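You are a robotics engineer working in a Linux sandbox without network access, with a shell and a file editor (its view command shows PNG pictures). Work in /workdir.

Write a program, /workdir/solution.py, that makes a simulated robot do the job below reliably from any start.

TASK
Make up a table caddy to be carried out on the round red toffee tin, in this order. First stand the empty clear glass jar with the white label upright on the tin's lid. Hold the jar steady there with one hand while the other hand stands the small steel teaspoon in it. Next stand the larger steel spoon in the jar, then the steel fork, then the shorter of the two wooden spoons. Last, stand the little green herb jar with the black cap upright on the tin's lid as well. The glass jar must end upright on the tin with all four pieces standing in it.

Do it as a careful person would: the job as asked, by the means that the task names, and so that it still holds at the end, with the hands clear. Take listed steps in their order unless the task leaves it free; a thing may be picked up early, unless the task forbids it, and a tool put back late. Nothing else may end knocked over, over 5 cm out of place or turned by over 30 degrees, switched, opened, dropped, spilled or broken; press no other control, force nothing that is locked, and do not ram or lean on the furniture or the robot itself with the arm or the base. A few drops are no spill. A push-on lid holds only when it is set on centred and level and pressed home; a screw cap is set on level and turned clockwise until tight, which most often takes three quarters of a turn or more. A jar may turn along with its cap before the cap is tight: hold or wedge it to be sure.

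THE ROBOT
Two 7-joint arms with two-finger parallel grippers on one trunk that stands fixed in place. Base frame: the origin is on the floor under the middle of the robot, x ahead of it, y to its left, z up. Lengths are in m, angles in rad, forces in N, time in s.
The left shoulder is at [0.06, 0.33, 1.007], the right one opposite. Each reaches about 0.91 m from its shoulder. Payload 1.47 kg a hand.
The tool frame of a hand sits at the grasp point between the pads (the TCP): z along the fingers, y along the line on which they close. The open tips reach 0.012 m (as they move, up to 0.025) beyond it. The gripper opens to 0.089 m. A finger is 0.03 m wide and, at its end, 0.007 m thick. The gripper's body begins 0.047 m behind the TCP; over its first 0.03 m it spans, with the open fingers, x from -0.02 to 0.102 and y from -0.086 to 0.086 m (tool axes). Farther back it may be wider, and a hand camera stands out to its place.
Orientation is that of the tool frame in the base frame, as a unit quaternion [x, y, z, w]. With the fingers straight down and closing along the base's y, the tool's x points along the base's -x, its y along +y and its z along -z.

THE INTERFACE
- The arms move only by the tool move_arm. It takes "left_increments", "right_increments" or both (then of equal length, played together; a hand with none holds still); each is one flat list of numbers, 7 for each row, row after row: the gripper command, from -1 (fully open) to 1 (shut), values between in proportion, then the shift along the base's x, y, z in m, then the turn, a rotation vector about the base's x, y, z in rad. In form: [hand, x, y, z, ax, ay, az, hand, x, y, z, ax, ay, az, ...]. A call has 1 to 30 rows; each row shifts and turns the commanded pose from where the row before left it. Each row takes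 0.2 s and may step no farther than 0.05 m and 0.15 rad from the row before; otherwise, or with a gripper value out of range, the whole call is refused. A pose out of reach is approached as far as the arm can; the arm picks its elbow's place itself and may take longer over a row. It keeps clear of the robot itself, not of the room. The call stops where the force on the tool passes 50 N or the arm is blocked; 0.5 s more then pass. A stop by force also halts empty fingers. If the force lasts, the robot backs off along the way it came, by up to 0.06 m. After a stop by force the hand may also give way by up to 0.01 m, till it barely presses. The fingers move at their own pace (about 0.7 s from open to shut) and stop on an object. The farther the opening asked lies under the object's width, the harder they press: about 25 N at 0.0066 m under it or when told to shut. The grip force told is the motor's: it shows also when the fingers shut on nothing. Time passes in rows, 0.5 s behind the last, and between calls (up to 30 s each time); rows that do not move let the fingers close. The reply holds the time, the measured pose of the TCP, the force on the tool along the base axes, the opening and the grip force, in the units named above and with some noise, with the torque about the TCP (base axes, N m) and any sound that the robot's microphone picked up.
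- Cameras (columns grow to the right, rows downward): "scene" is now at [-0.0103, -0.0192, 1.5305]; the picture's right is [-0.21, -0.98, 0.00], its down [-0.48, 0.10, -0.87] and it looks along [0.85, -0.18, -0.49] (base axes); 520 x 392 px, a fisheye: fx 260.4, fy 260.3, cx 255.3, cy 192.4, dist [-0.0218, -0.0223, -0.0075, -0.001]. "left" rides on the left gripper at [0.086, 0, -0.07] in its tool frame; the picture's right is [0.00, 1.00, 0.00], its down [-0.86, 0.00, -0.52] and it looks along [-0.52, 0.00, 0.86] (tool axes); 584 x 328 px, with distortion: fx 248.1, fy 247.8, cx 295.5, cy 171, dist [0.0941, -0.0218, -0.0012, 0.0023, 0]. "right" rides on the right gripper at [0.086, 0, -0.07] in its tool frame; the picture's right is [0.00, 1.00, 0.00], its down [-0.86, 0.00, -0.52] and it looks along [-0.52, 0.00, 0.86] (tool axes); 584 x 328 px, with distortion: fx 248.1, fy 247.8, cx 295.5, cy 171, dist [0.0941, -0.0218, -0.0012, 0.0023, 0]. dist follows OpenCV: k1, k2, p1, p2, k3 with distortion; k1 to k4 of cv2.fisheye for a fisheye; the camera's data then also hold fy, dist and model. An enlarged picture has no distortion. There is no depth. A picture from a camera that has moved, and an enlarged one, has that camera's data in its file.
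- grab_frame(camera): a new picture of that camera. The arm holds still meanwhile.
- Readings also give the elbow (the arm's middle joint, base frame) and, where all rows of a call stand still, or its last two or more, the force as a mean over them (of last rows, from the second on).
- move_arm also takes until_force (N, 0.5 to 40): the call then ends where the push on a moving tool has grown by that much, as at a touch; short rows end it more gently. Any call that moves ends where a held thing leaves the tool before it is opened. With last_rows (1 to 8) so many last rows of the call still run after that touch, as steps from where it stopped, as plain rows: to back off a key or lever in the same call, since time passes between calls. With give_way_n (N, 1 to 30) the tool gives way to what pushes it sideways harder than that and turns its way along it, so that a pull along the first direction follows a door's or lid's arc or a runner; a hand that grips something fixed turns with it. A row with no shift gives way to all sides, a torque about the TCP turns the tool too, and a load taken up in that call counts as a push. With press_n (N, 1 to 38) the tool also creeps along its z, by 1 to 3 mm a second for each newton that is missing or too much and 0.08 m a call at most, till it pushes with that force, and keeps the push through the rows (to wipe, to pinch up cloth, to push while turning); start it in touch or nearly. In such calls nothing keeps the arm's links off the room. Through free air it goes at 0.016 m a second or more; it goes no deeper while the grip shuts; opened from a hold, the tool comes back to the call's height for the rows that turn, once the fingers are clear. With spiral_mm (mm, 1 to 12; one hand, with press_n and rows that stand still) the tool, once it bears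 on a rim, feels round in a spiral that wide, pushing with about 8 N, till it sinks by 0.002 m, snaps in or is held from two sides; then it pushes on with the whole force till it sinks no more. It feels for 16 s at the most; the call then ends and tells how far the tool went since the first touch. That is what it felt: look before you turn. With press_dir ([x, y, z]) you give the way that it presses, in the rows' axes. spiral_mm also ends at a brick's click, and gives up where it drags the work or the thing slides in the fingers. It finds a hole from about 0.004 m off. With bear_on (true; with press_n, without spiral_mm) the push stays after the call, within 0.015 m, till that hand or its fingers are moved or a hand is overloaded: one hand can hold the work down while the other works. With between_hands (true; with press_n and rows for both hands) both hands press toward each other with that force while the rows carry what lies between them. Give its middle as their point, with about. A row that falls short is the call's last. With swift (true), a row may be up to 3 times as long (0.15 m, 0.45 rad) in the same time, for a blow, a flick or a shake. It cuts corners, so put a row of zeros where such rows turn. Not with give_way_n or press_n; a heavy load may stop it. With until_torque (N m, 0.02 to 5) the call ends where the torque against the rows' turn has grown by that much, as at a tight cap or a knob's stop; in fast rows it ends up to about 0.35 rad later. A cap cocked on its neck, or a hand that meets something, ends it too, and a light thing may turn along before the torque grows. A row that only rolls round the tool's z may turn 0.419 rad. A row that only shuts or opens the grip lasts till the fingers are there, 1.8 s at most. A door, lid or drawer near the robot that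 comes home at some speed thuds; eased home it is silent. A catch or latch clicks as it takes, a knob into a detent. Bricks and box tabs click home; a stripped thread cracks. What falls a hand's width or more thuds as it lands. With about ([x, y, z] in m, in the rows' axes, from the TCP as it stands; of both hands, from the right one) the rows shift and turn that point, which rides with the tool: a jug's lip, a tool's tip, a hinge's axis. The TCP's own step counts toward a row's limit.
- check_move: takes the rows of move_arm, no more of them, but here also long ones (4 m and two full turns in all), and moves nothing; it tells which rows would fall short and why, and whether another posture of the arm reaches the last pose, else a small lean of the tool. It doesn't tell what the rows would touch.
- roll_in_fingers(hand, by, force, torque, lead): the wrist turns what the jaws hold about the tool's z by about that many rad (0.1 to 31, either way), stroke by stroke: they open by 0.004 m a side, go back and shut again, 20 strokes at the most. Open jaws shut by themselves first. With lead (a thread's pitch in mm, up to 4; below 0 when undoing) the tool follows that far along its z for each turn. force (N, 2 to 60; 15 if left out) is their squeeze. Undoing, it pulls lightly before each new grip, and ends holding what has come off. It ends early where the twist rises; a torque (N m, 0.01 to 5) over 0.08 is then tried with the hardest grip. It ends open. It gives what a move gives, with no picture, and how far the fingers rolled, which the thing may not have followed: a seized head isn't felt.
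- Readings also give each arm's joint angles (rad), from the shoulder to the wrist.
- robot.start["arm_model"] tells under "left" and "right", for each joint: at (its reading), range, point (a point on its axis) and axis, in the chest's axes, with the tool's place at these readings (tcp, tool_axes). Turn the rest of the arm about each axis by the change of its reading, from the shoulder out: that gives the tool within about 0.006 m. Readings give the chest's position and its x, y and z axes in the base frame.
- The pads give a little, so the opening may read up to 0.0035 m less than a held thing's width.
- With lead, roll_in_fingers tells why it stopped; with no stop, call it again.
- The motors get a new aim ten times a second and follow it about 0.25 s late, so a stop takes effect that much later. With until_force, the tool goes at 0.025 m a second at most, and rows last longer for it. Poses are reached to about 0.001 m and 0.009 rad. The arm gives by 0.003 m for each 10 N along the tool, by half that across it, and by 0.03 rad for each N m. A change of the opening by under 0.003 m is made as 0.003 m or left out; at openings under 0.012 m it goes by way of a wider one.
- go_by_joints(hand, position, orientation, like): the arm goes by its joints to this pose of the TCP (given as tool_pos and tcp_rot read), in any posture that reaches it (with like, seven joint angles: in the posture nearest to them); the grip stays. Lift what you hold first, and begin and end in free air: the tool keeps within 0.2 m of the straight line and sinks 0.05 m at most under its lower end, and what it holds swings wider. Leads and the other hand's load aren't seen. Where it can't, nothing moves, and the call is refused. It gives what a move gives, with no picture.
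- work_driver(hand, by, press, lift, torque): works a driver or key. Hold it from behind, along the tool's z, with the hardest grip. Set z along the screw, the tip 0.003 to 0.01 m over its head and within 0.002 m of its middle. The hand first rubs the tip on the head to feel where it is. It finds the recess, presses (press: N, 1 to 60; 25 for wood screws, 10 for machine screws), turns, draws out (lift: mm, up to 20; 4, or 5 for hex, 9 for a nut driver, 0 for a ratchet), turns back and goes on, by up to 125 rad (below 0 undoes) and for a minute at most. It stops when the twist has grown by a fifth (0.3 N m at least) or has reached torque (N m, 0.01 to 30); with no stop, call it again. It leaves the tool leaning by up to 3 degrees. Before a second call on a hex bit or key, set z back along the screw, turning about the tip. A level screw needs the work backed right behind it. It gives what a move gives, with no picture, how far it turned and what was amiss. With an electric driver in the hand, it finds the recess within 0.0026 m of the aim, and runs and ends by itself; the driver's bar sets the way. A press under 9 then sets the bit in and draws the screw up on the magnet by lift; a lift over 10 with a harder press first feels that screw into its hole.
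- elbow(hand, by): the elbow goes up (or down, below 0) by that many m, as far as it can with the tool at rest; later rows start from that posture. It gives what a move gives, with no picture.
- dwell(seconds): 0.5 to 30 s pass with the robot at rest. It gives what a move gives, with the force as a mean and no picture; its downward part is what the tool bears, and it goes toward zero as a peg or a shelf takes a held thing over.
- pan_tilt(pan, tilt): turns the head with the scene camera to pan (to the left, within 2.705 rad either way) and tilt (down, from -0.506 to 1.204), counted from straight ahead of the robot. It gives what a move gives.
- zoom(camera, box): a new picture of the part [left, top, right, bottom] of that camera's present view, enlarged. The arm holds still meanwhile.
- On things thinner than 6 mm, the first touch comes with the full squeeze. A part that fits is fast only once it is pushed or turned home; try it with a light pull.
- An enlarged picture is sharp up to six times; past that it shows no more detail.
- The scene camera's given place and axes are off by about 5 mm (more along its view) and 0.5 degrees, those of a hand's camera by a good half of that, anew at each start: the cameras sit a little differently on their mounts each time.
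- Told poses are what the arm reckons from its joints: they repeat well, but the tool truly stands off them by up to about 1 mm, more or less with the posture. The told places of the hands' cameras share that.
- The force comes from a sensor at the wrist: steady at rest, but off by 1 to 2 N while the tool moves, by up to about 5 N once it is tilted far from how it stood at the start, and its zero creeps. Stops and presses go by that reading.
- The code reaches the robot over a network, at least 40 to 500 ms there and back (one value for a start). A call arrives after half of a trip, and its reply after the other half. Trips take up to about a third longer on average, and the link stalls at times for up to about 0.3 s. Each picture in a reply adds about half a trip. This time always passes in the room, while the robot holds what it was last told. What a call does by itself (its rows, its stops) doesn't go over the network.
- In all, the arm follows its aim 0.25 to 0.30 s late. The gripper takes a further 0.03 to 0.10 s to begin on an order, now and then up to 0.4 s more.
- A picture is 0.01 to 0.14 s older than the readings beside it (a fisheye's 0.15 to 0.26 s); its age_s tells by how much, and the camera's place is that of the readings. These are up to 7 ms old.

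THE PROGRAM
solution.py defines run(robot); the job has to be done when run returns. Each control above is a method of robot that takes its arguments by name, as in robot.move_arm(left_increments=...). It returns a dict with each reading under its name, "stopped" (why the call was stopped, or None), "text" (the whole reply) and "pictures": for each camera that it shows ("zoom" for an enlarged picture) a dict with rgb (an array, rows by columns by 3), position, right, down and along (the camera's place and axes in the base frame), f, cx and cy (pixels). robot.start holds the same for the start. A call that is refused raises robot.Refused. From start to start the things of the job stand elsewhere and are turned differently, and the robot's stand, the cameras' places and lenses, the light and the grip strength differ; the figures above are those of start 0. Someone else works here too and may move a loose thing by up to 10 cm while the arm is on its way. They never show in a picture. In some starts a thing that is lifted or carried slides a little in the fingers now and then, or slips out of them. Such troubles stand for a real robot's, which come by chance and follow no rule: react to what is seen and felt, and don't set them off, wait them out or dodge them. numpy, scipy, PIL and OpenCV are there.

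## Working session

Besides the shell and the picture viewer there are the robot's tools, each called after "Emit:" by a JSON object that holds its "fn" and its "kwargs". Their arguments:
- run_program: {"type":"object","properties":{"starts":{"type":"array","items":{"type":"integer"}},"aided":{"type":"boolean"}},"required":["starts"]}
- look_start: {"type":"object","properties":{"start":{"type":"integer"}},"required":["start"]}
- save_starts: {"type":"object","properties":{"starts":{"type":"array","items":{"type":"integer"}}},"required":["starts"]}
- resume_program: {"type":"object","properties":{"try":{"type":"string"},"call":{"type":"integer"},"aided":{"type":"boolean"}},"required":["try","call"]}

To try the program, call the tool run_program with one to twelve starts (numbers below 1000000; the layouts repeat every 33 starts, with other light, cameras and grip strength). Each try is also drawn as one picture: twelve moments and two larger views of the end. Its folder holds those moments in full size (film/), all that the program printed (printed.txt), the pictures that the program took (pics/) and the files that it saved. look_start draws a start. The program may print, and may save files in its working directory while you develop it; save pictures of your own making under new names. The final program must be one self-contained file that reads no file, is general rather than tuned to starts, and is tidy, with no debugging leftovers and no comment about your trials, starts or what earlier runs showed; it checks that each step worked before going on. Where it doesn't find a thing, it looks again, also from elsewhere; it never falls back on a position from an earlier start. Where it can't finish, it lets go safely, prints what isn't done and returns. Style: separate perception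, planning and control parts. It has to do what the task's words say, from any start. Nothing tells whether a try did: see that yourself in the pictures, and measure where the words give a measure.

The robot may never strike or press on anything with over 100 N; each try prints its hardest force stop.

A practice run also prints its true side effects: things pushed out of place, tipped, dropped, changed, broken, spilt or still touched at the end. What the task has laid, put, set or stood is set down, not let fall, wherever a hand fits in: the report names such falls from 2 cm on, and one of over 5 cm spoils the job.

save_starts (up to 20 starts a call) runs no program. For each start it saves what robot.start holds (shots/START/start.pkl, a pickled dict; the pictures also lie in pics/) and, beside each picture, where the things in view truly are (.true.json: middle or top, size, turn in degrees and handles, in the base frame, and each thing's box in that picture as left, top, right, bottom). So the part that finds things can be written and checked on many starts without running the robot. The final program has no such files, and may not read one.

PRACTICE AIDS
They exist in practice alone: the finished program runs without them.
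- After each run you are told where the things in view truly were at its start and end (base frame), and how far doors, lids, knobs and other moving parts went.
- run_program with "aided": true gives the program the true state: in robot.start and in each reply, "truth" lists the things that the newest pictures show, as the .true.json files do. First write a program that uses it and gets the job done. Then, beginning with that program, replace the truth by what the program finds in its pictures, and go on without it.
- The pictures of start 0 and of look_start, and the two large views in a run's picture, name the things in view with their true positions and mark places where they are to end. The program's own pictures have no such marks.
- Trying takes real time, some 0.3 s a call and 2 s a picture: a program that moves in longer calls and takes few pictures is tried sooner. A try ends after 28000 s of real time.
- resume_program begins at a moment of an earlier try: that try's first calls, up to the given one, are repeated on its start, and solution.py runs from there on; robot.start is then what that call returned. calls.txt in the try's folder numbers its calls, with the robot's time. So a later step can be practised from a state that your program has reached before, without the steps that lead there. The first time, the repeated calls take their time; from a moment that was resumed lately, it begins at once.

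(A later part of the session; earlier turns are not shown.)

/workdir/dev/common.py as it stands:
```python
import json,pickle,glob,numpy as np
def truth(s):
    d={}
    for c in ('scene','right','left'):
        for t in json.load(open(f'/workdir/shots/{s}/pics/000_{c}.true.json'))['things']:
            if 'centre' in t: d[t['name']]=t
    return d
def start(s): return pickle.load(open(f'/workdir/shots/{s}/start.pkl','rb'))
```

```bash
cd /workdir/dev; python3 -c "
from common import *
names=set()
T=[truth(s) for s in range(36)]
for t in T: names|=set(t)
print(names)
for s,t in enumerate(T[:33]):
    st=start(s)
    def f(n):
        if n not in t: return 'None'
        return '%.3f %.3f %4d'%(t[n]['centre'][0],t[n]['centre'][1],t[n]['yaw'])
    print(s,'|'.join(f(n) for n in ['tin of toffees','teaspoon','spoon','fork','short wooden spoon','spice jar','salt lid']))
for n in names:
    for t in T:
        if n in t: print(t[n]); break
for s in range(0,36,3):
    st=start(s); print(s,st['left_tool_pos'],st['right_tool_pos'],st['chest position'],st['head pan, tilt'],st['pictures']['scene']['position'],st['pictures']['left']['f'],st['pictures']['left']['rgb'].shape)
"
```

```text
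{'blender plug', 'courgette', 'short wooden spoon', 'tin of toffees', 'oven lamp knob', 'lime', 'rear right ring knob', 'spice jar', 'salt canister', 'glass jar', 'oven heat knob', 'spoon', 'salt lid', 'cooling rack', 'slotted wooden block', 'teaspoon', 'tomato', 'rear left ring knob', 'fork', 'rye loaf', 'scouring sponge', 'flat grater', 'apricot', 'hood light button', 'hood fan button'}
0 0.530 -0.080  -90|0.580 -0.230    0|0.505 0.140  -90|0.570 0.150  -90|0.440 0.150    0|0.434 -0.219  141|0.728 -0.112 -142
1 0.476 -0.051   -3|0.531 -0.191    0|0.464 0.250   93|0.520 0.200  -90|0.390 0.200    0|0.400 -0.190  -90|0.678 -0.062 -142
2 0.480 -0.030  -90|0.530 -0.180    0|0.455 0.190  -90|0.507 0.261  -90|0.390 0.200    0|0.419 -0.187  180|0.678 -0.062 -142
3 0.480 -0.030  -90|0.528 -0.162   -1|0.455 0.190  -90|0.520 0.200  -90|0.390 0.200    0|0.384 -0.175 -152|0.678 -0.062 -142
4 0.480 -0.030  -90|0.540 -0.185  -24|0.455 0.190  -90|0.520 0.200  -90|0.390 0.200    0|0.420 -0.173  -99|0.678 -0.062 -142
5 0.469 -0.050  -88|0.530 -0.180    0|0.455 0.190  -90|0.520 0.200  -90|0.390 0.200    0|0.400 -0.190  -90|0.678 -0.062 -142
6 0.480 -0.080  -90|0.530 -0.230    0|0.455 0.140  -90|0.520 0.150  -90|0.390 0.150    0|0.403 -0.254 -164|0.678 -0.112 -142
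7 0.430 -0.030  -90|0.490 -0.164  175|0.405 0.190  -90|0.470 0.200  -90|0.340 0.200    0|0.375 -0.165  178|0.628 -0.062 -142
8 0.460 0.008   -4|0.530 -0.130    0|0.455 0.240  -90|0.533 0.231   90|0.390 0.250    0|0.381 -0.149  -14|0.678 -0.012 -142
9 0.471 -0.049  -91|0.480 -0.180    0|0.405 0.190  -90|0.470 0.200  -90|0.340 0.200    0|0.349 -0.203  148|0.628 -0.062 -142
10 0.480 -0.030  -90|0.530 -0.180    0|0.455 0.190  -90|0.520 0.200  -90|0.390 0.200    0|0.394 -0.206  -67|0.678 -0.062 -142
11 0.507 -0.106 -179|0.530 -0.230    0|0.455 0.140  -90|0.520 0.150  -90|0.390 0.150    0|0.383 -0.249  101|0.678 -0.112 -142
12 0.480 0.020  -90|0.530 -0.130    0|0.455 0.240  -90|0.520 0.250  -90|0.390 0.250    0|0.396 -0.117   14|None
13 0.480 0.020  -90|0.530 -0.130    0|0.455 0.240  -90|0.520 0.250  -90|0.390 0.250    0|0.387 -0.116  -63|0.678 -0.012 -142
14 0.430 -0.030  -90|0.480 -0.180    0|0.401 0.249   94|0.470 0.200  -90|0.340 0.200    0|0.371 -0.169   31|0.628 -0.062 -142
15 0.480 -0.030  -90|0.565 -0.199 -157|0.457 0.174   99|0.520 0.200  -90|0.390 0.200    0|0.441 -0.208  -98|0.678 -0.062 -142
16 0.480 0.020  -90|0.530 -0.130    0|0.455 0.240  -90|0.523 0.339  -88|0.390 0.250    0|0.367 -0.126   -5|0.678 -0.012 -142
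17 0.430 0.020  -90|0.480 -0.130    0|0.405 0.240  -90|0.470 0.250  -90|0.340 0.250    0|0.353 -0.123   49|0.628 -0.012 -142
18 0.430 -0.030  -90|0.547 -0.175 -177|0.405 0.190  -90|0.470 0.200  -90|0.340 0.200    0|0.378 -0.177 -152|0.628 -0.062 -142
19 0.530 -0.030  -90|0.580 -0.180    0|0.505 0.190  -90|0.570 0.200  -90|0.440 0.200    0|0.437 -0.173   51|None
20 0.480 -0.030  -90|0.530 -0.180    0|0.445 0.243  -90|0.520 0.200  -90|0.390 0.200    0|0.419 -0.205  -17|0.678 -0.062 -142
21 0.480 -0.030  -90|0.530 -0.180    0|0.455 0.190  -90|0.513 0.240   82|0.390 0.200    0|0.367 -0.195   88|None
22 0.480 -0.030  -90|0.564 -0.164  172|0.455 0.190  -90|0.543 0.185  -90|0.390 0.200    0|0.373 -0.192 -106|0.678 -0.062 -142
23 0.480 -0.030  -90|0.530 -0.180    0|0.455 0.190  -90|0.520 0.200  -90|0.390 0.200    0|0.417 -0.182   77|0.678 -0.062 -142
24 0.480 -0.030  -90|0.547 -0.178 -174|0.455 0.190  -90|0.520 0.200  -90|0.390 0.200    0|0.382 -0.173  151|None
25 0.430 -0.030  -90|0.480 -0.180    0|0.405 0.190  -90|0.470 0.200  -90|0.340 0.200    0|0.328 -0.167  142|0.628 -0.062 -142
26 0.480 -0.030  -90|0.586 -0.191  148|0.455 0.190  -90|0.520 0.200  -90|0.390 0.200    0|0.466 -0.158  -95|0.678 -0.062 -142
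27 0.490 -0.099 -172|0.546 -0.247  173|0.455 0.140  -90|0.510 0.171  -87|0.390 0.150    0|0.374 -0.250  146|0.678 -0.112 -142
28 0.430 0.020  -90|0.528 -0.140 -170|0.405 0.240  -90|0.471 0.231   82|0.340 0.250    0|0.340 -0.148  -58|0.628 -0.012 -142
29 0.461 0.012   88|0.455 -0.146  -16|0.405 0.240  -90|0.470 0.250  -90|0.340 0.250    0|0.325 -0.087  -24|0.628 -0.012 -142
30 0.530 -0.080  -90|0.580 -0.230    0|0.505 0.140  -90|0.565 0.128   86|0.440 0.150    0|0.435 -0.258 -171|None
31 0.480 -0.030  -90|0.582 -0.198 -171|0.455 0.190  -90|0.520 0.200  -90|0.390 0.200    0|0.450 -0.158  176|None
32 0.530 -0.030  -90|0.580 -0.180    0|0.508 0.255  -92|0.570 0.200  -90|0.440 0.200    0|0.471 -0.183   95|None
{'name': 'blender plug', 'centre': [0.612, 0.107, 0.927], 'size': [0.036, 0.036, 0.071], 'yaw': -58.0, 'tilt': 102, 'foot_top_z': [0.9, 0.954], 'box': [262, 212, 291, 235]}
{'name': 'courgette', 'centre': [0.731, 0.182, 0.95], 'size': [0.04, 0.213, 0.04], 'yaw': -90.0, 'tilt': 23, 'foot_top_z': [0.924, 0.976], 'box': [305, 239, 327, 310]}
{'name': 'short wooden spoon', 'centre': [0.44, 0.15, 0.916], 'size': [0.04, 0.013, 0.246], 'yaw': 0.0, 'tilt': 90, 'foot_top_z': [0.91, 0.923], 'box': [265, 149, 401, 169]}
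{'name': 'tin of toffees', 'centre': [0.53, -0.08, 0.949], 'size': [0.19, 0.19, 0.078], 'yaw': -90.0, 'tilt': 0, 'foot_top_z': [0.91, 0.988], 'box': [148, 155, 263, 260]}
{'name': 'oven lamp knob', 'centre': [0.364, -0.712, 0.812], 'handles': [[0.358, -0.712, 0.812]], 'moves': 'turns', 'axis': [1.0, 0.0, 0.0], 'pivot': [0.375, -0.712, 0.812], 'now': 0.0, 'shut_open': [0.0, 60.0]}
{'name': 'lime', 'centre': [0.696, 0.262, 0.96], 'size': [0.06, 0.06, 0.061], 'yaw': -89.0, 'tilt': 88, 'foot_top_z': [0.921, 0.999], 'box': [342, 252, 376, 286]}
{'name': 'rear right ring knob', 'centre': [0.314, -0.618, 0.812], 'handles': [[0.308, -0.618, 0.812]], 'moves': 'turns', 'axis': [1.0, 0.0, 0.0], 'pivot': [0.325, -0.618, 0.812], 'now': 0.0, 'shut_open': [0.0, 180.0]}
{'name': 'spice jar', 'centre': [0.434, -0.219, 0.959], 'size': [0.039, 0.039, 0.098], 'yaw': 141.0, 'tilt': 0, 'foot_top_z': [0.91, 1.008], 'box': [80, 144, 142, 193]}
{'name': 'salt canister', 'centre': [0.678, -0.062, 0.981], 'size': [0.062, 0.062, 0.142], 'yaw': -142.0, 'tilt': 0, 'foot_top_z': [0.91, 1.052], 'box': [191, 228, 232, 284]}
{'name': 'glass jar', 'centre': [0.746, -0.23, 0.967], 'size': [0.084, 0.084, 0.114], 'yaw': 6.0, 'tilt': 0, 'foot_top_z': [0.91, 1.024]}
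{'name': 'oven heat knob', 'centre': [0.314, -0.69, 0.812], 'handles': [[0.308, -0.69, 0.812]], 'moves': 'turns', 'axis': [1.0, 0.0, 0.0], 'pivot': [0.325, -0.69, 0.812], 'now': 0.0, 'shut_open': [0.0, 220.0]}
{'name': 'spoon', 'centre': [0.505, 0.14, 0.919], 'size': [0.189, 0.039, 0.018], 'yaw': -90.0, 'tilt': 0, 'foot_top_z': [0.91, 0.928], 'handles': [[0.505, 0.166, 0.918]], 'box': [278, 182, 373, 198]}
{'name': 'salt lid', 'centre': [0.728, -0.112, 1.048], 'size': [0.068, 0.067, 0.014], 'yaw': -142.0, 'tilt': 0, 'foot_top_z': [1.041, 1.055], 'box': [182, 307, 215, 335]}
{'name': 'cooling rack', 'centre': [0.678, -0.547, 0.957], 'size': [0.23, 0.204, 0.085], 'yaw': -90.0, 'tilt': 0, 'foot_top_z': [0.915, 1.0], 'box': [-26, 278, 32, 318]}
{'name': 'slotted wooden block', 'centre': [0.696, 0.055, 1.008], 'size': [0.1, 0.184, 0.197], 'yaw': -90.0, 'tilt': 0, 'foot_top_z': [0.91, 1.107], 'box': [219, 205, 290, 334]}
{'name': 'teaspoon', 'centre': [0.58, -0.23, 0.917], 'size': [0.14, 0.029, 0.014], 'yaw': 0.0, 'tilt': 0, 'foot_top_z': [0.91, 0.924], 'handles': [[0.561, -0.23, 0.917]], 'box': [135, 189, 161, 243]}
{'name': 'tomato', 'centre': [0.654, 0.324, 0.954], 'size': [0.052, 0.05, 0.045], 'yaw': 110.0, 'tilt': 8, 'foot_top_z': [0.926, 0.981], 'box': [378, 241, 406, 267]}
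{'name': 'rear left ring knob', 'centre': [0.314, -0.546, 0.812], 'handles': [[0.308, -0.546, 0.812]], 'moves': 'turns', 'axis': [1.0, 0.0, 0.0], 'pivot': [0.325, -0.546, 0.812], 'now': 0.0, 'shut_open': [0.0, 180.0]}
{'name': 'fork', 'centre': [0.57, 0.15, 0.921], 'size': [0.195, 0.025, 0.022], 'yaw': -90.0, 'tilt': 0, 'foot_top_z': [0.91, 0.932], 'handles': [[0.57, 0.177, 0.917]], 'box': [282, 207, 375, 222]}
{'name': 'rye loaf', 'centre': [0.7, -0.546, 1.03], 'corners': [[0.772, -0.571, 1.014], [0.728, -0.471, 1.018], [0.627, -0.519, 1.026], [0.683, -0.621, 1.019]], 'top_z': 1.076}
{'name': 'scouring sponge', 'centre': [0.58, 0.36, 0.924], 'corners': [[0.605, 0.303, 0.92], [0.601, 0.42, 0.924], [0.559, 0.42, 0.924], [0.556, 0.303, 0.929]], 'top_z': 0.939, 'box': [378, 194, 459, 230]}
{'name': 'flat grater', 'centre': [0.76, -0.146, 1.061], 'size': [0.08, 0.012, 0.295], 'yaw': -114.0, 'tilt': 6, 'foot_top_z': [0.913, 1.209]}
{'name': 'apricot', 'centre': [0.643, 0.366, 0.949], 'size': [0.036, 0.036, 0.036], 'yaw': -90.0, 'tilt': 7, 'foot_top_z': [0.928, 0.97]}
{'name': 'hood light button', 'centre': [0.43, -0.31, 1.655], 'handles': [[0.429, -0.31, 1.655]], 'moves': 'slides', 'axis': [1.0, 0.0, 0.0], 'now': -0.0, 'shut_open': [0.0, 0.002]}
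{'name': 'hood fan button', 'centre': [0.48, -0.25, 1.655], 'handles': [[0.479, -0.25, 1.655]], 'moves': 'slides', 'axis': [1.0, 0.0, 0.0], 'now': -0.0, 'shut_open': [0.0, 0.002]}
0 [0.309, 0.0853, 1.254] [0.3389, -0.1943, 1.2298] [-0.0001, -0.0001, 1.007] [-0.206, 0.517] [-0.0103 -0.0192  1.5305] 248.1 (328, 584, 3)
3 [0.3647, 0.1433, 1.2158] [0.2772, -0.1607, 1.2918] [0.0001, -0.0, 1.0073] [0.091, 0.965] [-0.0285  0.0067  1.4923] 248.1 (328, 584, 3)
6 [0.3135, 0.0647, 1.2318] [0.2629, -0.1831, 1.3046] [0.0, -0.0001, 1.0071] [-0.272, 0.768] [-0.0205 -0.0228  1.508 ] 248.1 (328, 584, 3)
9 [0.298, 0.117, 1.2804] [0.3472, -0.1821, 1.2269] [0.0, 0.0, 1.007] [-0.309, 0.948] [-0.0306 -0.0228  1.4936] 248.1 (328, 584, 3)
12 [0.2968, 0.1213, 1.2639] [0.2857, -0.1454, 1.3083] [0.0002, -0.0002, 1.0072] [0.019, 0.691] [-0.0141  0.0016  1.5145] 248.1 (328, 584, 3)
15 [0.2954, 0.1228, 1.2621] [0.3495, -0.177, 1.2309] [-0.0, -0.0, 1.007] [-0.264, 0.475] [-0.0106 -0.0246  1.5345] 248.1 (328, 584, 3)
18 [0.295, 0.1263, 1.299] [0.3445, -0.185, 1.2273] [0.0, 0.0, 1.0071] [0.009, 1.011] [-3.110e-02  6.000e-04  1.489e+00] 248.1 (328, 584, 3)
21 [0.2977, 0.118, 1.2702] [0.2945, -0.1256, 1.307] [0.0001, -0.0002, 1.007] [-0.07, 0.51] [-0.0084 -0.0066  1.5312] 248.1 (328, 584, 3)
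24 [0.3032, 0.103, 1.2678] [0.2862, -0.1444, 1.3178] [0.0, 0.0003, 1.0071] [0.129, 0.97] [-0.0292  0.0094  1.4919] 248.1 (328, 584, 3)
27 [0.4592, 0.057, 1.2409] [0.2519, -0.1977, 1.3176] [-0.0, 0.0, 1.007] [0.133, 1.098] [-0.0376  0.0086  1.4832] 248.1 (328, 584, 3)
30 [0.3145, 0.0624, 1.2273] [0.3159, -0.2305, 1.2384] [0.0, -0.0001, 1.007] [0.124, 0.513] [-0.009   0.0116  1.5308] 248.1 (328, 584, 3)
33 [0.3877, 0.0551, 1.2366] [0.2649, -0.1801, 1.3079] [-0.0003, 0.0001, 1.0069] [0.269, 1.136] [-0.0422  0.0165  1.4806] 248.1 (328, 584, 3)
```

```bash
cd /workdir/dev; python3 -c "
from common import *
import cv2
for s in (0,):
  st=start(s)
  for c in ('scene','left','right'):
    im=st['pictures'][c]['rgb'][:,:,::-1]
    cv2.imwrite(f'v_{c}.png',cv2.resize(im,None,fx=2.6,fy=2.6,interpolation=cv2.INTER_CUBIC))
"
```

```text
(no output)
```

View /workdir/dev/v_scene.png

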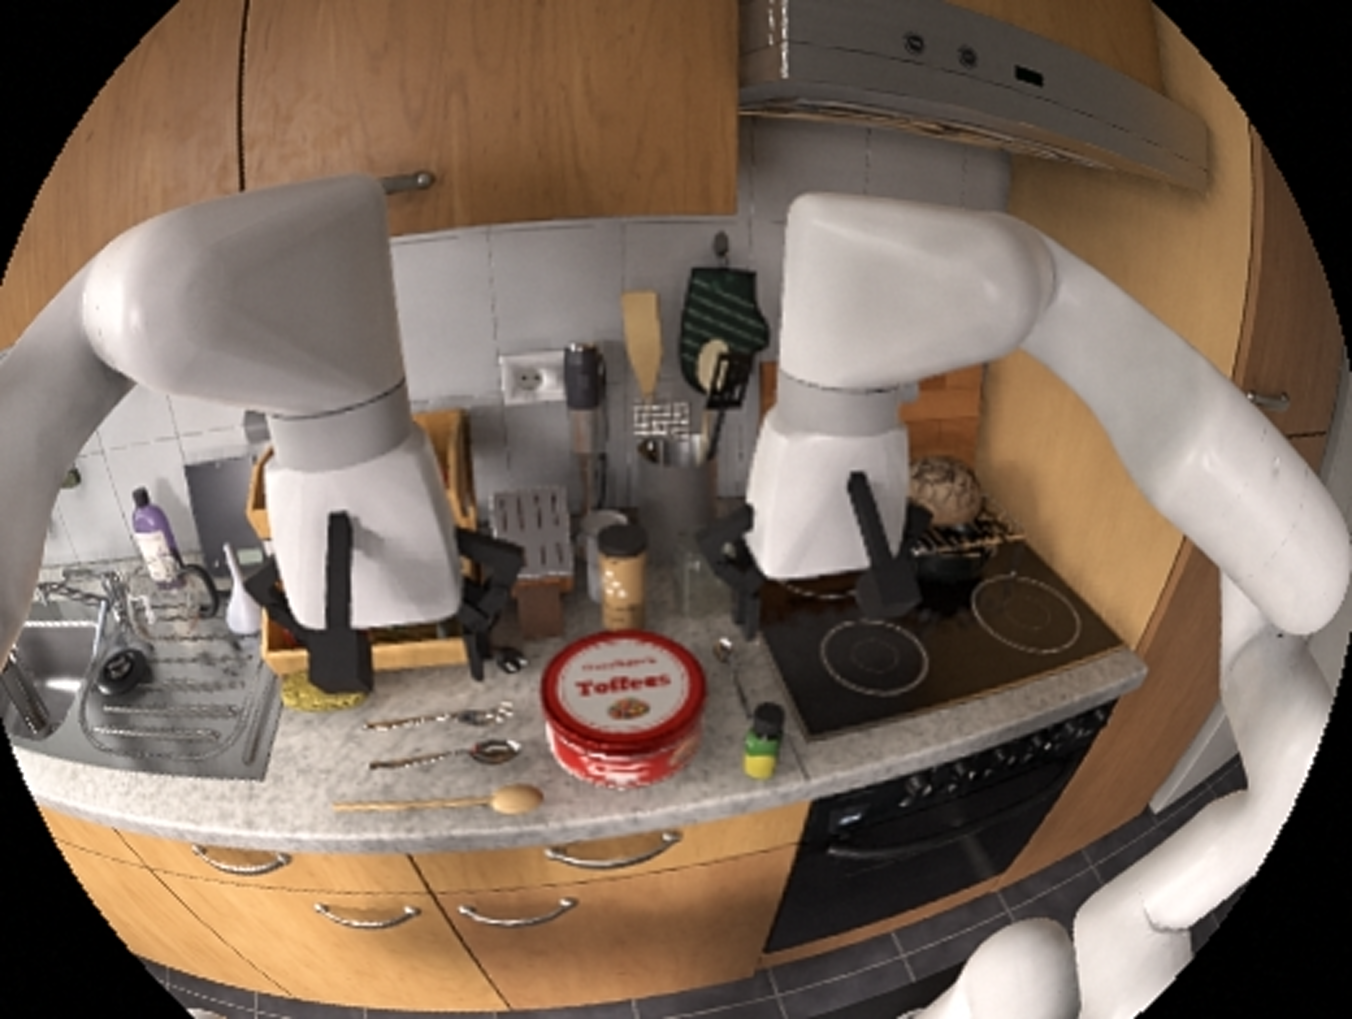

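View /workdir/dev/v_right.png

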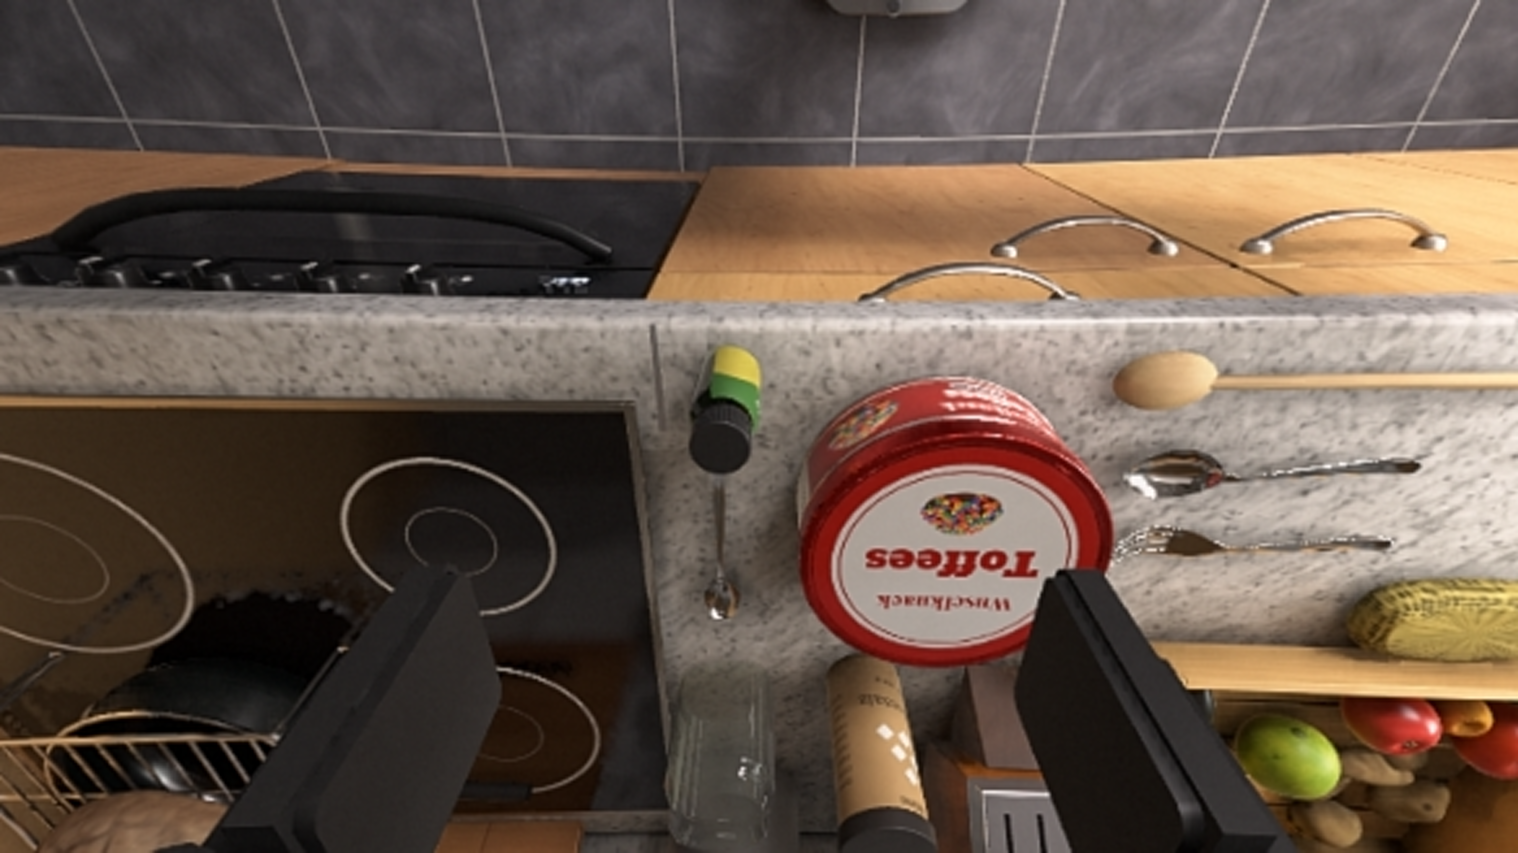

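```bash
cd /workdir; cat > dev/base.py <<'E'
import numpy as np, cv2, pickle
from scipy.spatial.transform import Rotation as Rot
UP=np.array([0,0,1.0])
def unit(v):
    v=np.asarray(v,float); return v/np.linalg.norm(v)
def tool_rot(azimuth,lean):
    """fingers lean from straight down toward azimuth; camera (+x) on the azimuth side"""
    h=np.array([np.cos(azimuth),np.sin(azimuth),0])
    z=-UP*np.cos(lean)+h*np.sin(lean); x=h*np.cos(lean)+UP*np.sin(lean)
    return np.column_stack([x,np.cross(z,x),z])
class View:
    def __init__(s,p):
        s.rgb=p.get('rgb'); s.pos=np.array(p['position'],float)
        A=np.array([p['right'],p['down'],p['along']],float)
        u,_,vt=np.linalg.svd(A); s.A=u@vt
        s.fx=p['f']; s.fy=p.get('fy',p['f']); s.cx=p['cx']; s.cy=p['cy']
        s.dist=np.array(p['dist'],float) if p.get('dist') is not None else None
        s.fish=p.get('model')=='fisheye'
    def project(s,P):
        c=(np.asarray(P,float)-s.pos)@s.A.T
        X,Y,Z=c[...,0],c[...,1],c[...,2]
        if s.fish:
            r=np.hypot(X,Y)+1e-12; t=np.arctan2(r,Z); k=s.dist; t2=t*t
            g=t*(1+t2*(k[0]+t2*(k[1]+t2*(k[2]+t2*k[3]))))/r
            x,y=X*g,Y*g
        else:
            Z=np.maximum(Z,1e-6); x,y=X/Z,Y/Z
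            if s.dist is not None:
                k1,k2,p1,p2,k3=s.dist; r2=np.minimum(x*x+y*y,3.0); g=1+r2*(k1+r2*(k2+r2*k3))
                x,y=x*g+2*p1*x*y+p2*(r2+2*x*x),y*g+p1*(r2+2*y*y)+2*p2*x*y
        return np.stack([x*s.fx+s.cx,y*s.fy+s.cy],-1)
    def rays(s,uv):
        uv=np.asarray(uv,float); K=np.array([[s.fx,0,s.cx],[0,s.fy,s.cy],[0,0,1]])
        p=uv.reshape(-1,1,2)
        if s.fish: n=cv2.fisheye.undistortPoints(p,K,s.dist)
        else: n=cv2.undistortPoints(p,K,s.dist)
        d=np.c_[n.reshape(-1,2),np.ones(len(p))]@s.A
        return (d/np.linalg.norm(d,axis=1,keepdims=True)).reshape(uv.shape[:-1]+(3,))
    def on_plane(s,uv,z):
        d=s.rays(uv); return s.pos+d*((z-s.pos[2])/d[...,2])[...,None]
class Bot:
    def __init__(s,robot):
        s.r=robot; s.last=robot.start; s.grip={'left':-1,'right':-1}; s.n=0
    def pose(s,h): return np.array(s.last[h+'_tool_pos']),Rot.from_quat(s.last[h+'_tcp_rot']).as_matrix()
    def call(s,name,**k):
        r=getattr(s.r,name)(**k)
        if 'left_tool_pos' in r: s.last=r
        return r
    def go(s,h,p,R=None,step=0.04,turn=0.12,**k):
        p0,R0=s.pose(h); R=R0 if R is None else R
        d=np.array(p)-p0; w=Rot.from_matrix(R@R0.T).as_rotvec()
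        n=max(1,int(np.ceil(max(np.linalg.norm(d)/step,np.linalg.norm(w)/turn))))
        row=[s.grip[h],*(d/n),*(w/n)]
        while n>0:
            m=min(n,30); n-=m
            r=s.call('move_arm',**{h+'_increments':[float(v) for v in row*m]},**k)
            if r['stopped']: print('STOPPED',r['stopped']); break
        return r
    def save(s,r,name):
        for c,p in r['pictures'].items():
            pickle.dump(dict(p,reading={k:v for k,v in r.items() if k not in('pictures',)}),open(f'{name}_{c}.pkl','wb'))
    def zoom_at(s,cam,view,P,half,name):
        u,v=View(view).project(P); 
        r=s.call('zoom',camera=cam,box=[int(u-half),int(v-half),int(u+half),int(v+half)]); s.save(r,name); return r
E
cat > dev/exp1.py <<'E'
def run(robot):
    import time,os
    print(os.getcwd(),os.listdir('.'))
    b=Bot(robot)
    T={t['name']:t for t in robot.start['truth'] if 'centre' in t}
    print(T.keys())
    t0=time.time()
    r=b.go('left',[0.25,0.36,1.2])
    print(time.time()-t0,r['text'],{c:p['rgb'].shape for c,p in r['pictures'].items()})
    r=b.go('right',[0.25,-0.36,1.2])
    r=b.call('pan_tilt',pan=0.0,tilt=0.6); print(r['text'],r['pictures'].keys())
    r=b.call('grab_frame',camera='scene'); print(r['text']); b.save(r,'s0'); sv=r['pictures']['scene']
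    r=b.zoom_at('scene',sv,T['glass jar']['centre'],35,'zjar'); print(r['text'],{k:(v.shape if k=='rgb' else v) for k,v in r['pictures']['zoom'].items()})
    b.zoom_at('scene',sv,T['tin of toffees']['centre'],100,'zall')
    J=np.array(T['glass jar']['centre'])
    for az in (np.pi*-0.66,np.pi*-0.33):
        print(b.call('check_move',right_increments=[-1,0,0,0,0,0,az+np.pi])['text'])
    b.go('right',[0.35,-0.25,1.15],tool_rot(np.pi/2,0)); print(b.last['right_joint angles'])
    b.go('right',[0.45,-0.25,1.15],tool_rot(0,0.5)); print(b.last['right_joint angles'])
    r=b.go('right',[J[0]-0.12,J[1],1.10],tool_rot(0,1.15)); print(r['text']); b.save(r,'j1')
    v=b.call('grab_frame',camera='right')['pictures']['right']
    b.zoom_at('right',v,J,90,'j1z')
    r=b.go('right',[J[0]-0.03,J[1],1.10],tool_rot(0,0.55)); print(r['text']); b.save(r,'j2')
    v=b.call('grab_frame',camera='right')['pictures']['right']
    b.zoom_at('right',v,J+[0,0,.04],80,'j2z')
    r=b.call('grab_frame',camera='scene'); b.save(r,'s1')
    r=b.go('right',[0.5,-0.2,1.10],tool_rot(0,0.55)); b.save(r,'t1')
    r=b.go('right',[0.3,-0.36,1.2],tool_rot(0,0.3))
    b.go('left',[0.3,0.3,1.15],tool_rot(-np.pi/2,0)); print(b.last['left_joint angles'])
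    r=b.go('left',[0.42,0.2,1.10],tool_rot(0,0.55)); print(r['text']); b.save(r,'c1')
E
cat dev/base.py dev/exp1.py > solution.py
```

```text
(no output)
```

Emit:
{"fn": "run_program", "kwargs": {"starts": [2], "aided": true}}

```text
start 2: the program ran to its end; ended at 33 s after 21 calls; force stops 0; side effects: none; picture: runs/003_start2/film.png
truly, at the start (base frame, m): glass jar middle [0.685, -0.179, 0.967], turned -109.0 degrees; tin of toffees middle [0.48, -0.03, 0.949], turned -90.0 degrees; teaspoon middle [0.53, -0.18, 0.917], turned 0.0 degrees; spoon middle [0.455, 0.19, 0.919], turned -90.0 degrees; fork middle [0.507, 0.261, 0.921], turned -90.0 degrees; short wooden spoon middle [0.39, 0.2, 0.916], turned 0.0 degrees; spice jar middle [0.419, -0.187, 0.959], turned 180.0 degrees; salt lid middle [0.678, -0.062, 1.048], turned -142.0 degrees; salt canister middle [0.678, -0.062, 0.981], turned -142.0 degrees
truly, at the end (base frame, m): glass jar middle [0.685, -0.179, 0.967], turned -109.0 degrees; tin of toffees middle [0.48, -0.03, 0.949], turned -90.0 degrees; teaspoon middle [0.53, -0.18, 0.917], turned 0.0 degrees; glass jar top [0.685, -0.179, 0.914], turned -109.0 degrees; spoon middle [0.455, 0.19, 0.919], turned -90.0 degrees; fork middle [0.507, 0.261, 0.921], turned -90.0 degrees; short wooden spoon middle [0.39, 0.2, 0.916], turned 0.0 degrees; spice jar middle [0.419, -0.187, 0.959], turned 180.0 degrees; blender plug middle [0.612, 0.107, 0.927], turned -58.0 degrees; scouring sponge middle [0.58, 0.36, 0.924]; tomato middle [0.654, 0.324, 0.954], turned 110.0 degrees; lime middle [0.696, 0.262, 0.96], turned -89.0 degrees; apricot middle [0.643, 0.366, 0.949], turned -90.0 degrees; tomato middle [0.757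, 0.19, 1.12], turned 61.0 degrees; courgette middle [0.731, 0.182, 0.95], turned -90.0 degrees; tomato middle [0.76, 0.251, 1.122], turned 9.0 degrees
truly, parts that move: front left ring knob turns from 0 (shut) to 180 (open) degrees: 0 at the start, 0 to 0 on the way, 0 at the end; front right ring knob turns from 0 (shut) to 180 (open) degrees: 0 at the start, 0 to 0 on the way, 0 at the end; rear left ring knob turns from 0 (shut) to 180 (open) degrees: 0 at the start, 0 to 0 on the way, 0 at the end
37]
clock: 16.4
left_tool_pos: [0.2502, 0.3605, 1.1999]
left_tcp_rot: [0.0, 1.0, 0.0, 0.0]
left_force: [0.1, 0.0, 0.0]
left_torque: [0.0, 0.02, 0.0]
left_finger_gap: 0.0887
left_gripper_force: 0.1
left_joint angles: [0.686, -0.901, -0.307, 1.976, -0.269, 2.028, -2.772]
left_elbow: [-0.084, 0.4681, 1.2281]
right_tool_pos: [0.5659, -0.1784, 1.0998]
right_tcp_rot: [0.839, 0.0, 0.544, -0.001]
right_force: [-0.6, -0.5, 2.7]
right_torque: [0.01, 0.3, 0.08]
right_finger_gap: 0.0887
right_gripper_force: 0.1
right_joint angles: [-0.702, -0.553, 0.892, 2.548, -0.407, -0.195, 0.831]
right_elbow: [-0.0099, -0.2171, 1.2731]
right joints allow a turn about the tool's z of: [5.585, -6.283]
chest position: [0.0002, 0.0, 1.007]
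chest axes: [[1.0, 0.0, 0.0], [0.0, 1.0, 0.0001], [0.0, -0.0001, 1.0]]
head pan, tilt: [0.0, 0.599]
clock: 19.2
left_tool_pos: [0.2502, 0.3603, 1.1999]
left_tcp_rot: [0.0, 1.0, 0.0, 0.0]
left_force: [0.1, -0.1, 0.0]
left_torque: [0.01, 0.02, 0.0]
left_finger_gap: 0.0887
left_gripper_force: 0.0
left_joint angles: [0.686, -0.901, -0.307, 1.976, -0.267, 2.028, -2.77]
left_elbow: [-0.084, 0.4681, 1.2281]
right_tool_pos: [0.6553, -0.1787, 1.1003]
right_tcp_rot: [0.963, 0.001, 0.271, 0.0]
right_force: [0.0, -0.4, 1.3]
right_torque: [0.05, 0.09, 0.04]
right_finger_gap: 0.0887
right_gripper_force: 0.0
right_joint angles: [-0.319, 0.093, 0.637, 1.775, -0.298, 0.784, 0.456]
right_elbow: [0.1351, -0.322, 1.295]
right joints allow a turn about the tool's z of: [2.618, -3.491]
chest position: [0.0002, 0.0, 1.007]
chest axes: [[1.0, 0.0, 0.0], [0.0, 1.0, 0.0], [0.0, 0.0, 1.0]]
head pan, tilt: [0.0, 0.599]
[0.155, -0.728, -0.016, 2.124, -0.012, 1.751, -1.424]
clock: 32.5
left_tool_pos: [0.4192, 0.2006, 1.1001]
left_tcp_rot: [0.962, 0.001, 0.272, -0.004]
left_force: [-0.1, 0.0, 0.0]
left_torque: [-0.08, 0.01, 0.02]
left_finger_gap: 0.0887
left_gripper_force: 0.1
left_joint angles: [-0.309, -0.883, 0.553, 2.461, 0.391, 0.942, 0.042]
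left_elbow: [-0.12, 0.2441, 1.228]
right_tool_pos: [0.3004, -0.3598, 1.2004]
right_tcp_rot: [0.988, -0.001, 0.153, 0.0]
right_force: [0.1, -0.2, 0.4]
right_torque: [0.02, 0.03, 0.01]
right_finger_gap: 0.0887
right_gripper_force: 0.2
right_joint angles: [-0.178, -0.92, 0.0, 2.152, 0.054, 1.607, -0.168]
right_elbow: [-0.1379, -0.2938, 1.226]
left joints allow a turn about the tool's z of: [4.189, -3.665]
chest position: [0.0002, 0.0, 1.007]
chest axes: [[1.0, 0.0, 0.0], [0.0, 1.0, 0.0001], [0.0, -0.0001, 1.0]]
head pan, tilt: [0.0, 0.599]
```

```bash
cd /workdir; ls -R runs/003_start2 | head -80; head -c 4500 runs/003_start2/printed.txt; cat runs/003_start2/calls.txt
```

```text
runs/003_start2:
calls.txt
film
film.png
j1z_zoom.pkl
j2z_zoom.pkl
pics
printed.txt
s0_scene.pkl
s1_scene.pkl
solution.py
zall_zoom.pkl
zjar_zoom.pkl

runs/003_start2/film:
00_0s.png
01_6s.png
02_6s.png
03_6s.png
04_14s.png
05_19s.png
06_19s.png
07_20s.png
08_25s.png
09_33s.png
10_33s.png
11_33s.png

runs/003_start2/pics:
000_left.json
000_left.png
000_right.json
000_right.png
000_scene.json
000_scene.png
005_scene.json
005_scene.png
006_zoom.json
006_zoom.png
007_zoom.json
007_zoom.png
014_right.json
014_right.png
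015_zoom.json
015_zoom.png
017_right.json
017_right.png
019_zoom.json
019_zoom.png
020_scene.json
020_scene.png
/workdir/runs/003_start2 ['.link', 'solution.py', 'printed.txt', 'pics']
dict_keys(['glass jar', 'tin of toffees', 'teaspoon', 'spoon', 'fork', 'short wooden spoon', 'spice jar', 'salt lid', 'salt canister'])
2.67354154586792 clock: 2.1
left_tool_pos: [0.2502, 0.3603, 1.1995]
left_tcp_rot: [0.0, 1.0, -0.001, 0.0]
left_force: [-0.3, -0.1, 0.2]
left_torque: [0.01, -0.04, -0.01]
left_finger_gap: 0.0887
left_gripper_force: 0.2
left_joint angles: [0.686, -0.902, -0.309, 1.977, -0.267, 2.028, -2.772]
left_elbow: [-0.084, 0.4681, 1.2281]
right_tool_pos: [0.3467, -0.1822, 1.2096]
right_tcp_rot: [0.0, 1.0, 0.0, 0.0]
right_force: [0.7, -0.1, 0.1]
right_torque: [0.0, 0.09, 0.0]
right_finger_gap: 0.0887
right_gripper_force: 0.0
right_joint angles: [1.148, -0.466, -0.431, 1.719, -0.195, 1.845, -2.436]
right_elbow: [0.0439, -0.4202, 1.2901]
left joints allow a turn about the tool's z of: [1.745, -6.283]
chest position: [0.0002, -0.0001, 1.007]
chest axes: [[1.0, 0.0, 0.0], [0.0, 1.0, 0.0001], [0.0, -0.0001, 1.0]]
head pan, tilt: [-0.031, 1.026] {}
clock: 5.7
left_tool_pos: [0.2502, 0.3603, 1.1999]
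left_tcp_rot: [0.0, 1.0, 0.0, 0.0]
left_force: [0.1, 0.0, 0.0]
left_torque: [0.01, 0.02, 0.0]
left_finger_gap: 0.0887
left_gripper_force: 0.0
left_joint angles: [0.686, -0.901, -0.307, 1.976, -0.267, 2.028, -2.772]
left_elbow: [-0.084, 0.4681, 1.2281]
right_tool_pos: [0.2498, -0.3594, 1.2003]
right_tcp_rot: [0.0, 1.0, 0.0, 0.0]
right_force: [0.0, -0.1, -0.1]
right_torque: [0.03, 0.0, 0.0]
right_finger_gap: 0.0887
right_gripper_force: 0.0
right_joint angles: [0.993, -0.984, -0.372, 1.957, -0.361, 2.107, -2.55]
right_elbow: [-0.042, -0.5218, 1.2099]
chest position: [0.0002, 0.0, 1.007]
chest axes: [[1.0, 0.0, 0.0], [0.0, 1.0, 0.0], [0.0, 0.0, 1.0]]
head pan, tilt: [0.0, 0.599] dict_keys([])
taken
6.95 times; it has an f, cx and cy of its own {'position': array([-1.0600e-02, -1.0000e-04,  1.5229e+00]), 'right': array([-8.e-04, -1.e+00,  0.e+00]), 'down': array([-5.638e-01,  4.000e-04, -8.259e-01]), 'along': array([ 8.259e-01, -6.000e-04, -5.638e-01]), 'f': 1809.5, 'cx': -109.8, 'cy': 122.1, 'age_s': 0.179, 'rgb': (520, 520, 3)}
every row is in reach
every row is in reach
[0.55, -0.555, -0.182, 2.009, -0.098, 1.684, -1.187]
[0.113, -0.639, 0.108, 2.265, -0.054, 1.021, 0.237]
clock: 16.4
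left_tool_pos: [0.2502, 0.3605, 1.1999]
left_tcp_rot: [0.0, 1.0, 0.0, 0.0]
left_force: [0.1, 0.0, 0.0]
left_torque: [0.0, 0.02, 0.0]
left_finger_gap: 0.0887
left_gripper_force: 0.1
left_joint angles: [0.686, -0.901, -0.307, 1.976, -0.269, 2.028, -2.772]
left_elbow: [-0.084, 0.4681, 1.2281]
right_tool_pos: [0.5659, -0.1784, 1.0998]
right_tcp_rot: [0.839, 0.0, 0.544, -0.001]
right_force: [-0.6, -0.5, 2.7]
right_torque: [0.01, 0.3, 0.08]
right_finger_gap: 0.0887
right_gripper_force: 0.1
right_joint angles: [-0.702, -0.553, 0.892, 2.548, -0.407, -0.195, 0.831]
right_elbow: [-0.0099, -0.2171, 1.2731]
right joints allow a turn about the tool's z of: [5.585, -6.283]
chest position: [0.0002, 0.0, 1.007]
chest axes: [[1.0, 0.0, 0.0], [0.0, 1.0, 0.0001], [0.0, -0.0001, 1.0]]
head pan, tilt: [0.0, 0.599]
clock: 19.2
left_tool_pos: [0.2502, 0.3603, 1.1999]
left_tcp_rot: [0.0, 1.0, 0.0, 0.0]
left_force: [0.1, -0.1, 0.0]
left_torque: [0.01, 0.02, 0.0]
left_finger_gap: 0.0887
left_gripper_force: 0.0
left_joint angles: [0.686, -0.901, -0.307, 1.976, -0.267, 2.028, -2.77]
left_elbow: [-0.084, 0.4681, 1.2281]
right_tool_pos: [0.6553, -0.1787, 1.1003]
right_tcp_rot: [0.963, 0.001, 0.271, 0.0]
right_force: [0.0, -0.4, 1.3]
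right_torque: [0.05, 0.09, 0.04]
right_finger_gap: 0.0887
right_gripper_force: 0.0
right_joint angles: [-0.319, 0.093, 0.637, 1.775, -0.298, 0.784, 0.456]
right_elbow: [0.1351, -0.322, 1.295]
right joints allow a turn about the tool's z of: [2.618, -3.491]
chest position: [0.0002, 0.0, 1.007]
chest axes: [[1.0, 0.0, 0.0], [0.0, 1.0, 0.0], [0.0, 0.0, 1.0]]
head pan, tilt: [0.0, 0.599]
[0.155, -0.728, -0.016, 2.124, -0.012, 1.751, -1.424]
clock: 32.5
left_tool_pos: [0.4192, 0.2006, 1.1001]
left_tcp_rot: [0.962, 0.001, 0.272, -0.004]
left_force: [-0.1, 0.0, 0.0]
left_torque: [-0.08, 0.01, 0.02]
left_finger_gap: 0.0887
left_gripper_force: 0.1
left_joint angles: [-0.309, -0.883, 0.553, 2.461, 0.391, 0.942, 0.042]
left_elbow: [-0.12, 0.2441, 1.228]
right_tool_pos: [0.3004, -0.3598, 1.2004]
right_tcp_rot: [0.988, -0.001, 0.153, 0.0]
right_force: [0.1, -0.2, 0.4]
right_torque: [0.02, 0.03, 0.01]
right_finger_gap: 0.0887
right_gripper_force: 0.2
right_joint angles: [-01 2.1 s move_arm
2 4.2 s move_arm
3 5.7 s pan_tilt
4 5.9 s grab_frame
5 6.2 s zoom
6 6.6 s zoom
7 6.9 s check_move
8 7.1 s check_move
9 10.7 s move_arm
10 14.2 s move_arm
11 16.4 s move_arm
12 16.6 s grab_frame
13 17.0 s zoom
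14 19.2 s move_arm
15 19.4 s grab_frame
16 19.8 s zoom
17 20.1 s grab_frame
18 22.5 s move_arm
19 25.4 s move_arm
20 29.0 s move_arm
21 32.5 s move_arm
```

View /workdir/runs/003_start2/pics/015_zoom.png

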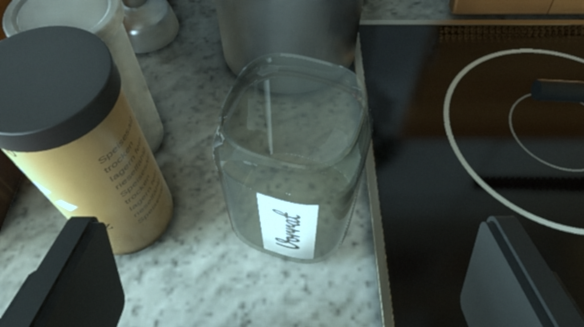

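View /workdir/runs/003_start2/pics/019_zoom.png

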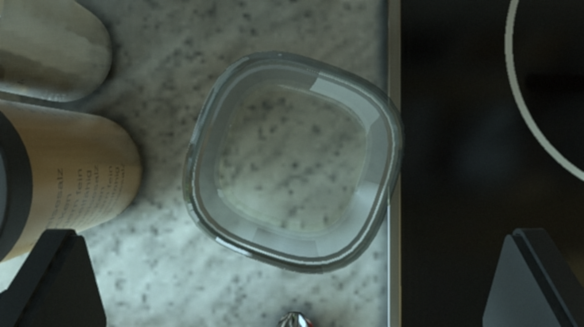

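View /workdir/runs/003_start2/pics/007_zoom.png

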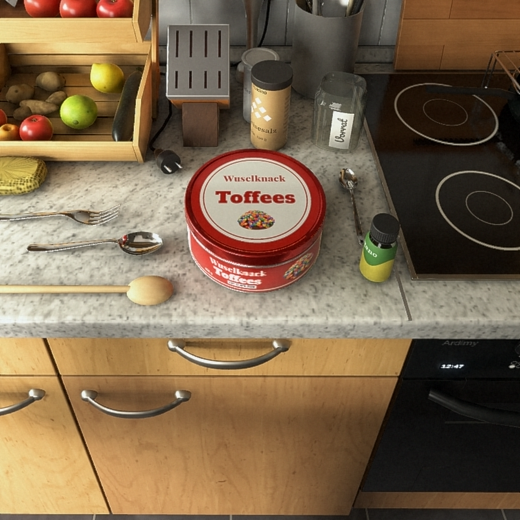

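View /workdir/runs/003_start2/film.png

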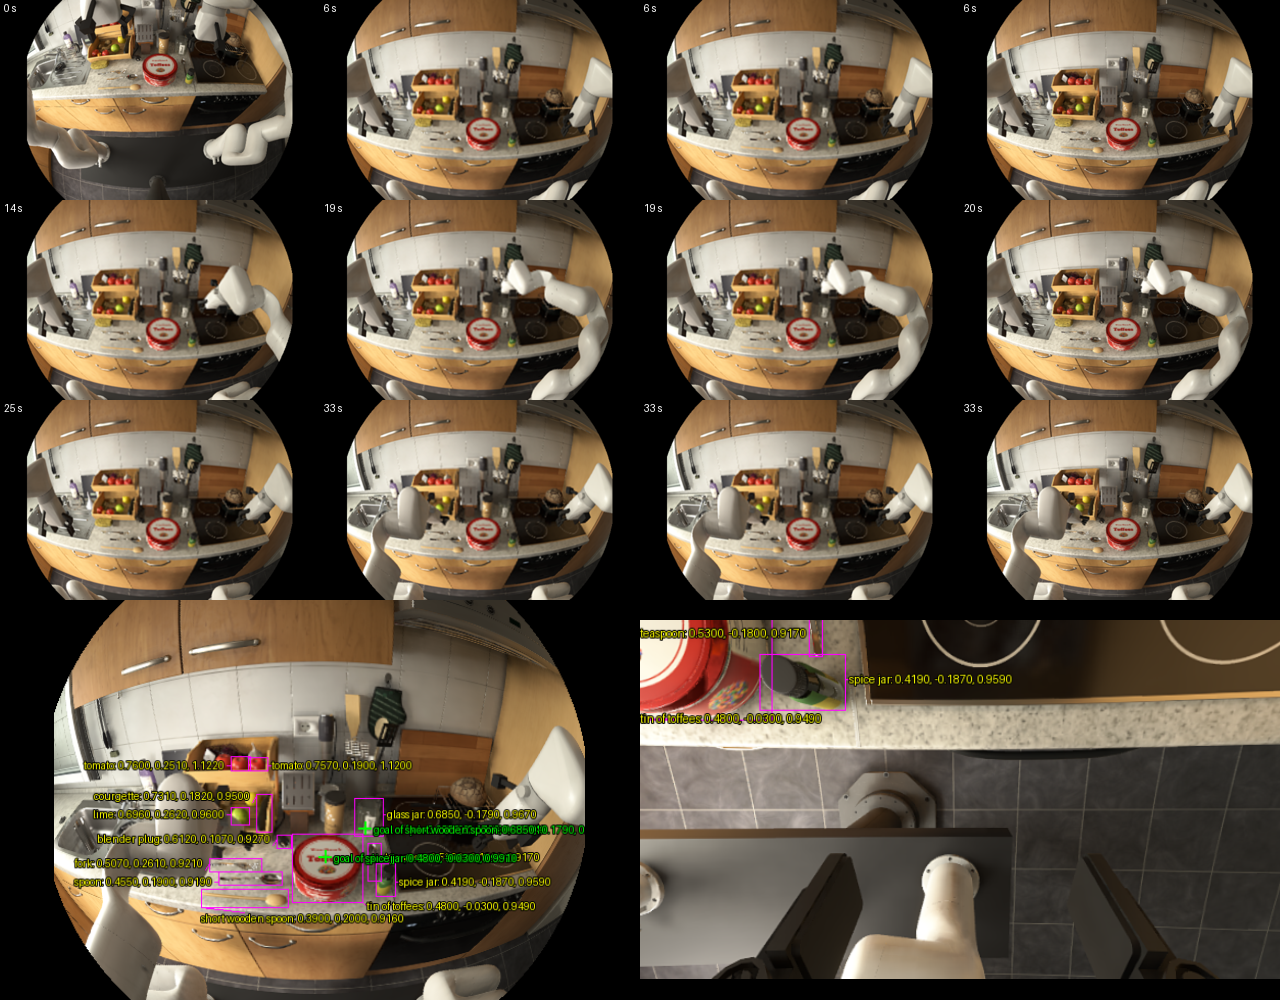

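```bash
cd /workdir/dev; cat >> common.py <<'E'
import cv2
from base import View
def load(path):
    p=json.load(open(path+'.json')); p['rgb']=cv2.imread(path+'.png')[:,:,::-1].copy(); return p
def ortho(v,c,half,z,res,hy=None):
    hy=hy or half
    xs=np.arange(half,-half,-res); ys=np.arange(hy,-hy,-res)
    X,Y=np.meshgrid(xs+c[0],ys+c[1],indexing='ij')
    uv=v.project(np.stack([X,Y,np.full_like(X,z)],-1)).astype(np.float32)
    return cv2.remap(v.rgb,uv[...,0],uv[...,1],cv2.INTER_LINEAR)
def show(name,*ims,fx=1):
    h=max(i.shape[0] for i in ims)
    ims=[np.dstack([i]*3) if i.ndim==2 else i for i in ims]
    im=np.hstack([np.pad(i,((0,h-i.shape[0]),(0,2),(0,0))) for i in ims])
    if fx!=1: im=cv2.resize(im,None,fx=fx,fy=fx,interpolation=cv2.INTER_CUBIC if fx>1 else cv2.INTER_AREA)
    cv2.imwrite(name,im[:,:,::-1])
E
python3 -c "
from common import *
R='../runs/003_start2/pics/'
ims=[]
for n in ('019_zoom','015_zoom'):
    p=load(R+n); print({k:v for k,v in p.items() if k!='rgb'})
    im=ortho(View(p),(0.685,-0.179),0.06,1.024,0.0002)
    im=np.clip(im*1.6,0,255).astype(np.uint8)
    for k in range(0,600,50): im[k,:8]=255; im[:8,k]=255
    ims.append(im)
show('v.png',*ims)
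"
```

```text
{'position': [0.6925, -0.179, 1.2048], 'right': [0.0022, -1.0, -0.0001], 'down': [-1.0, -0.0022, -0.0061], 'along': [0.0061, 0.0001, -1.0], 'f': 511.6, 'cx': 293.3, 'cy': 143.3, 'age_s': 0.022}
{'position': [0.5372, -0.1787, 1.2068], 'right': [0.0017, -1.0, -0.0035], 'down': [-0.8209, 0.0005, -0.5711], 'along': [0.5711, 0.0038, -0.8209], 'f': 456.0, 'cx': 291.3, 'cy': 140.2, 'age_s': 0.047}
```

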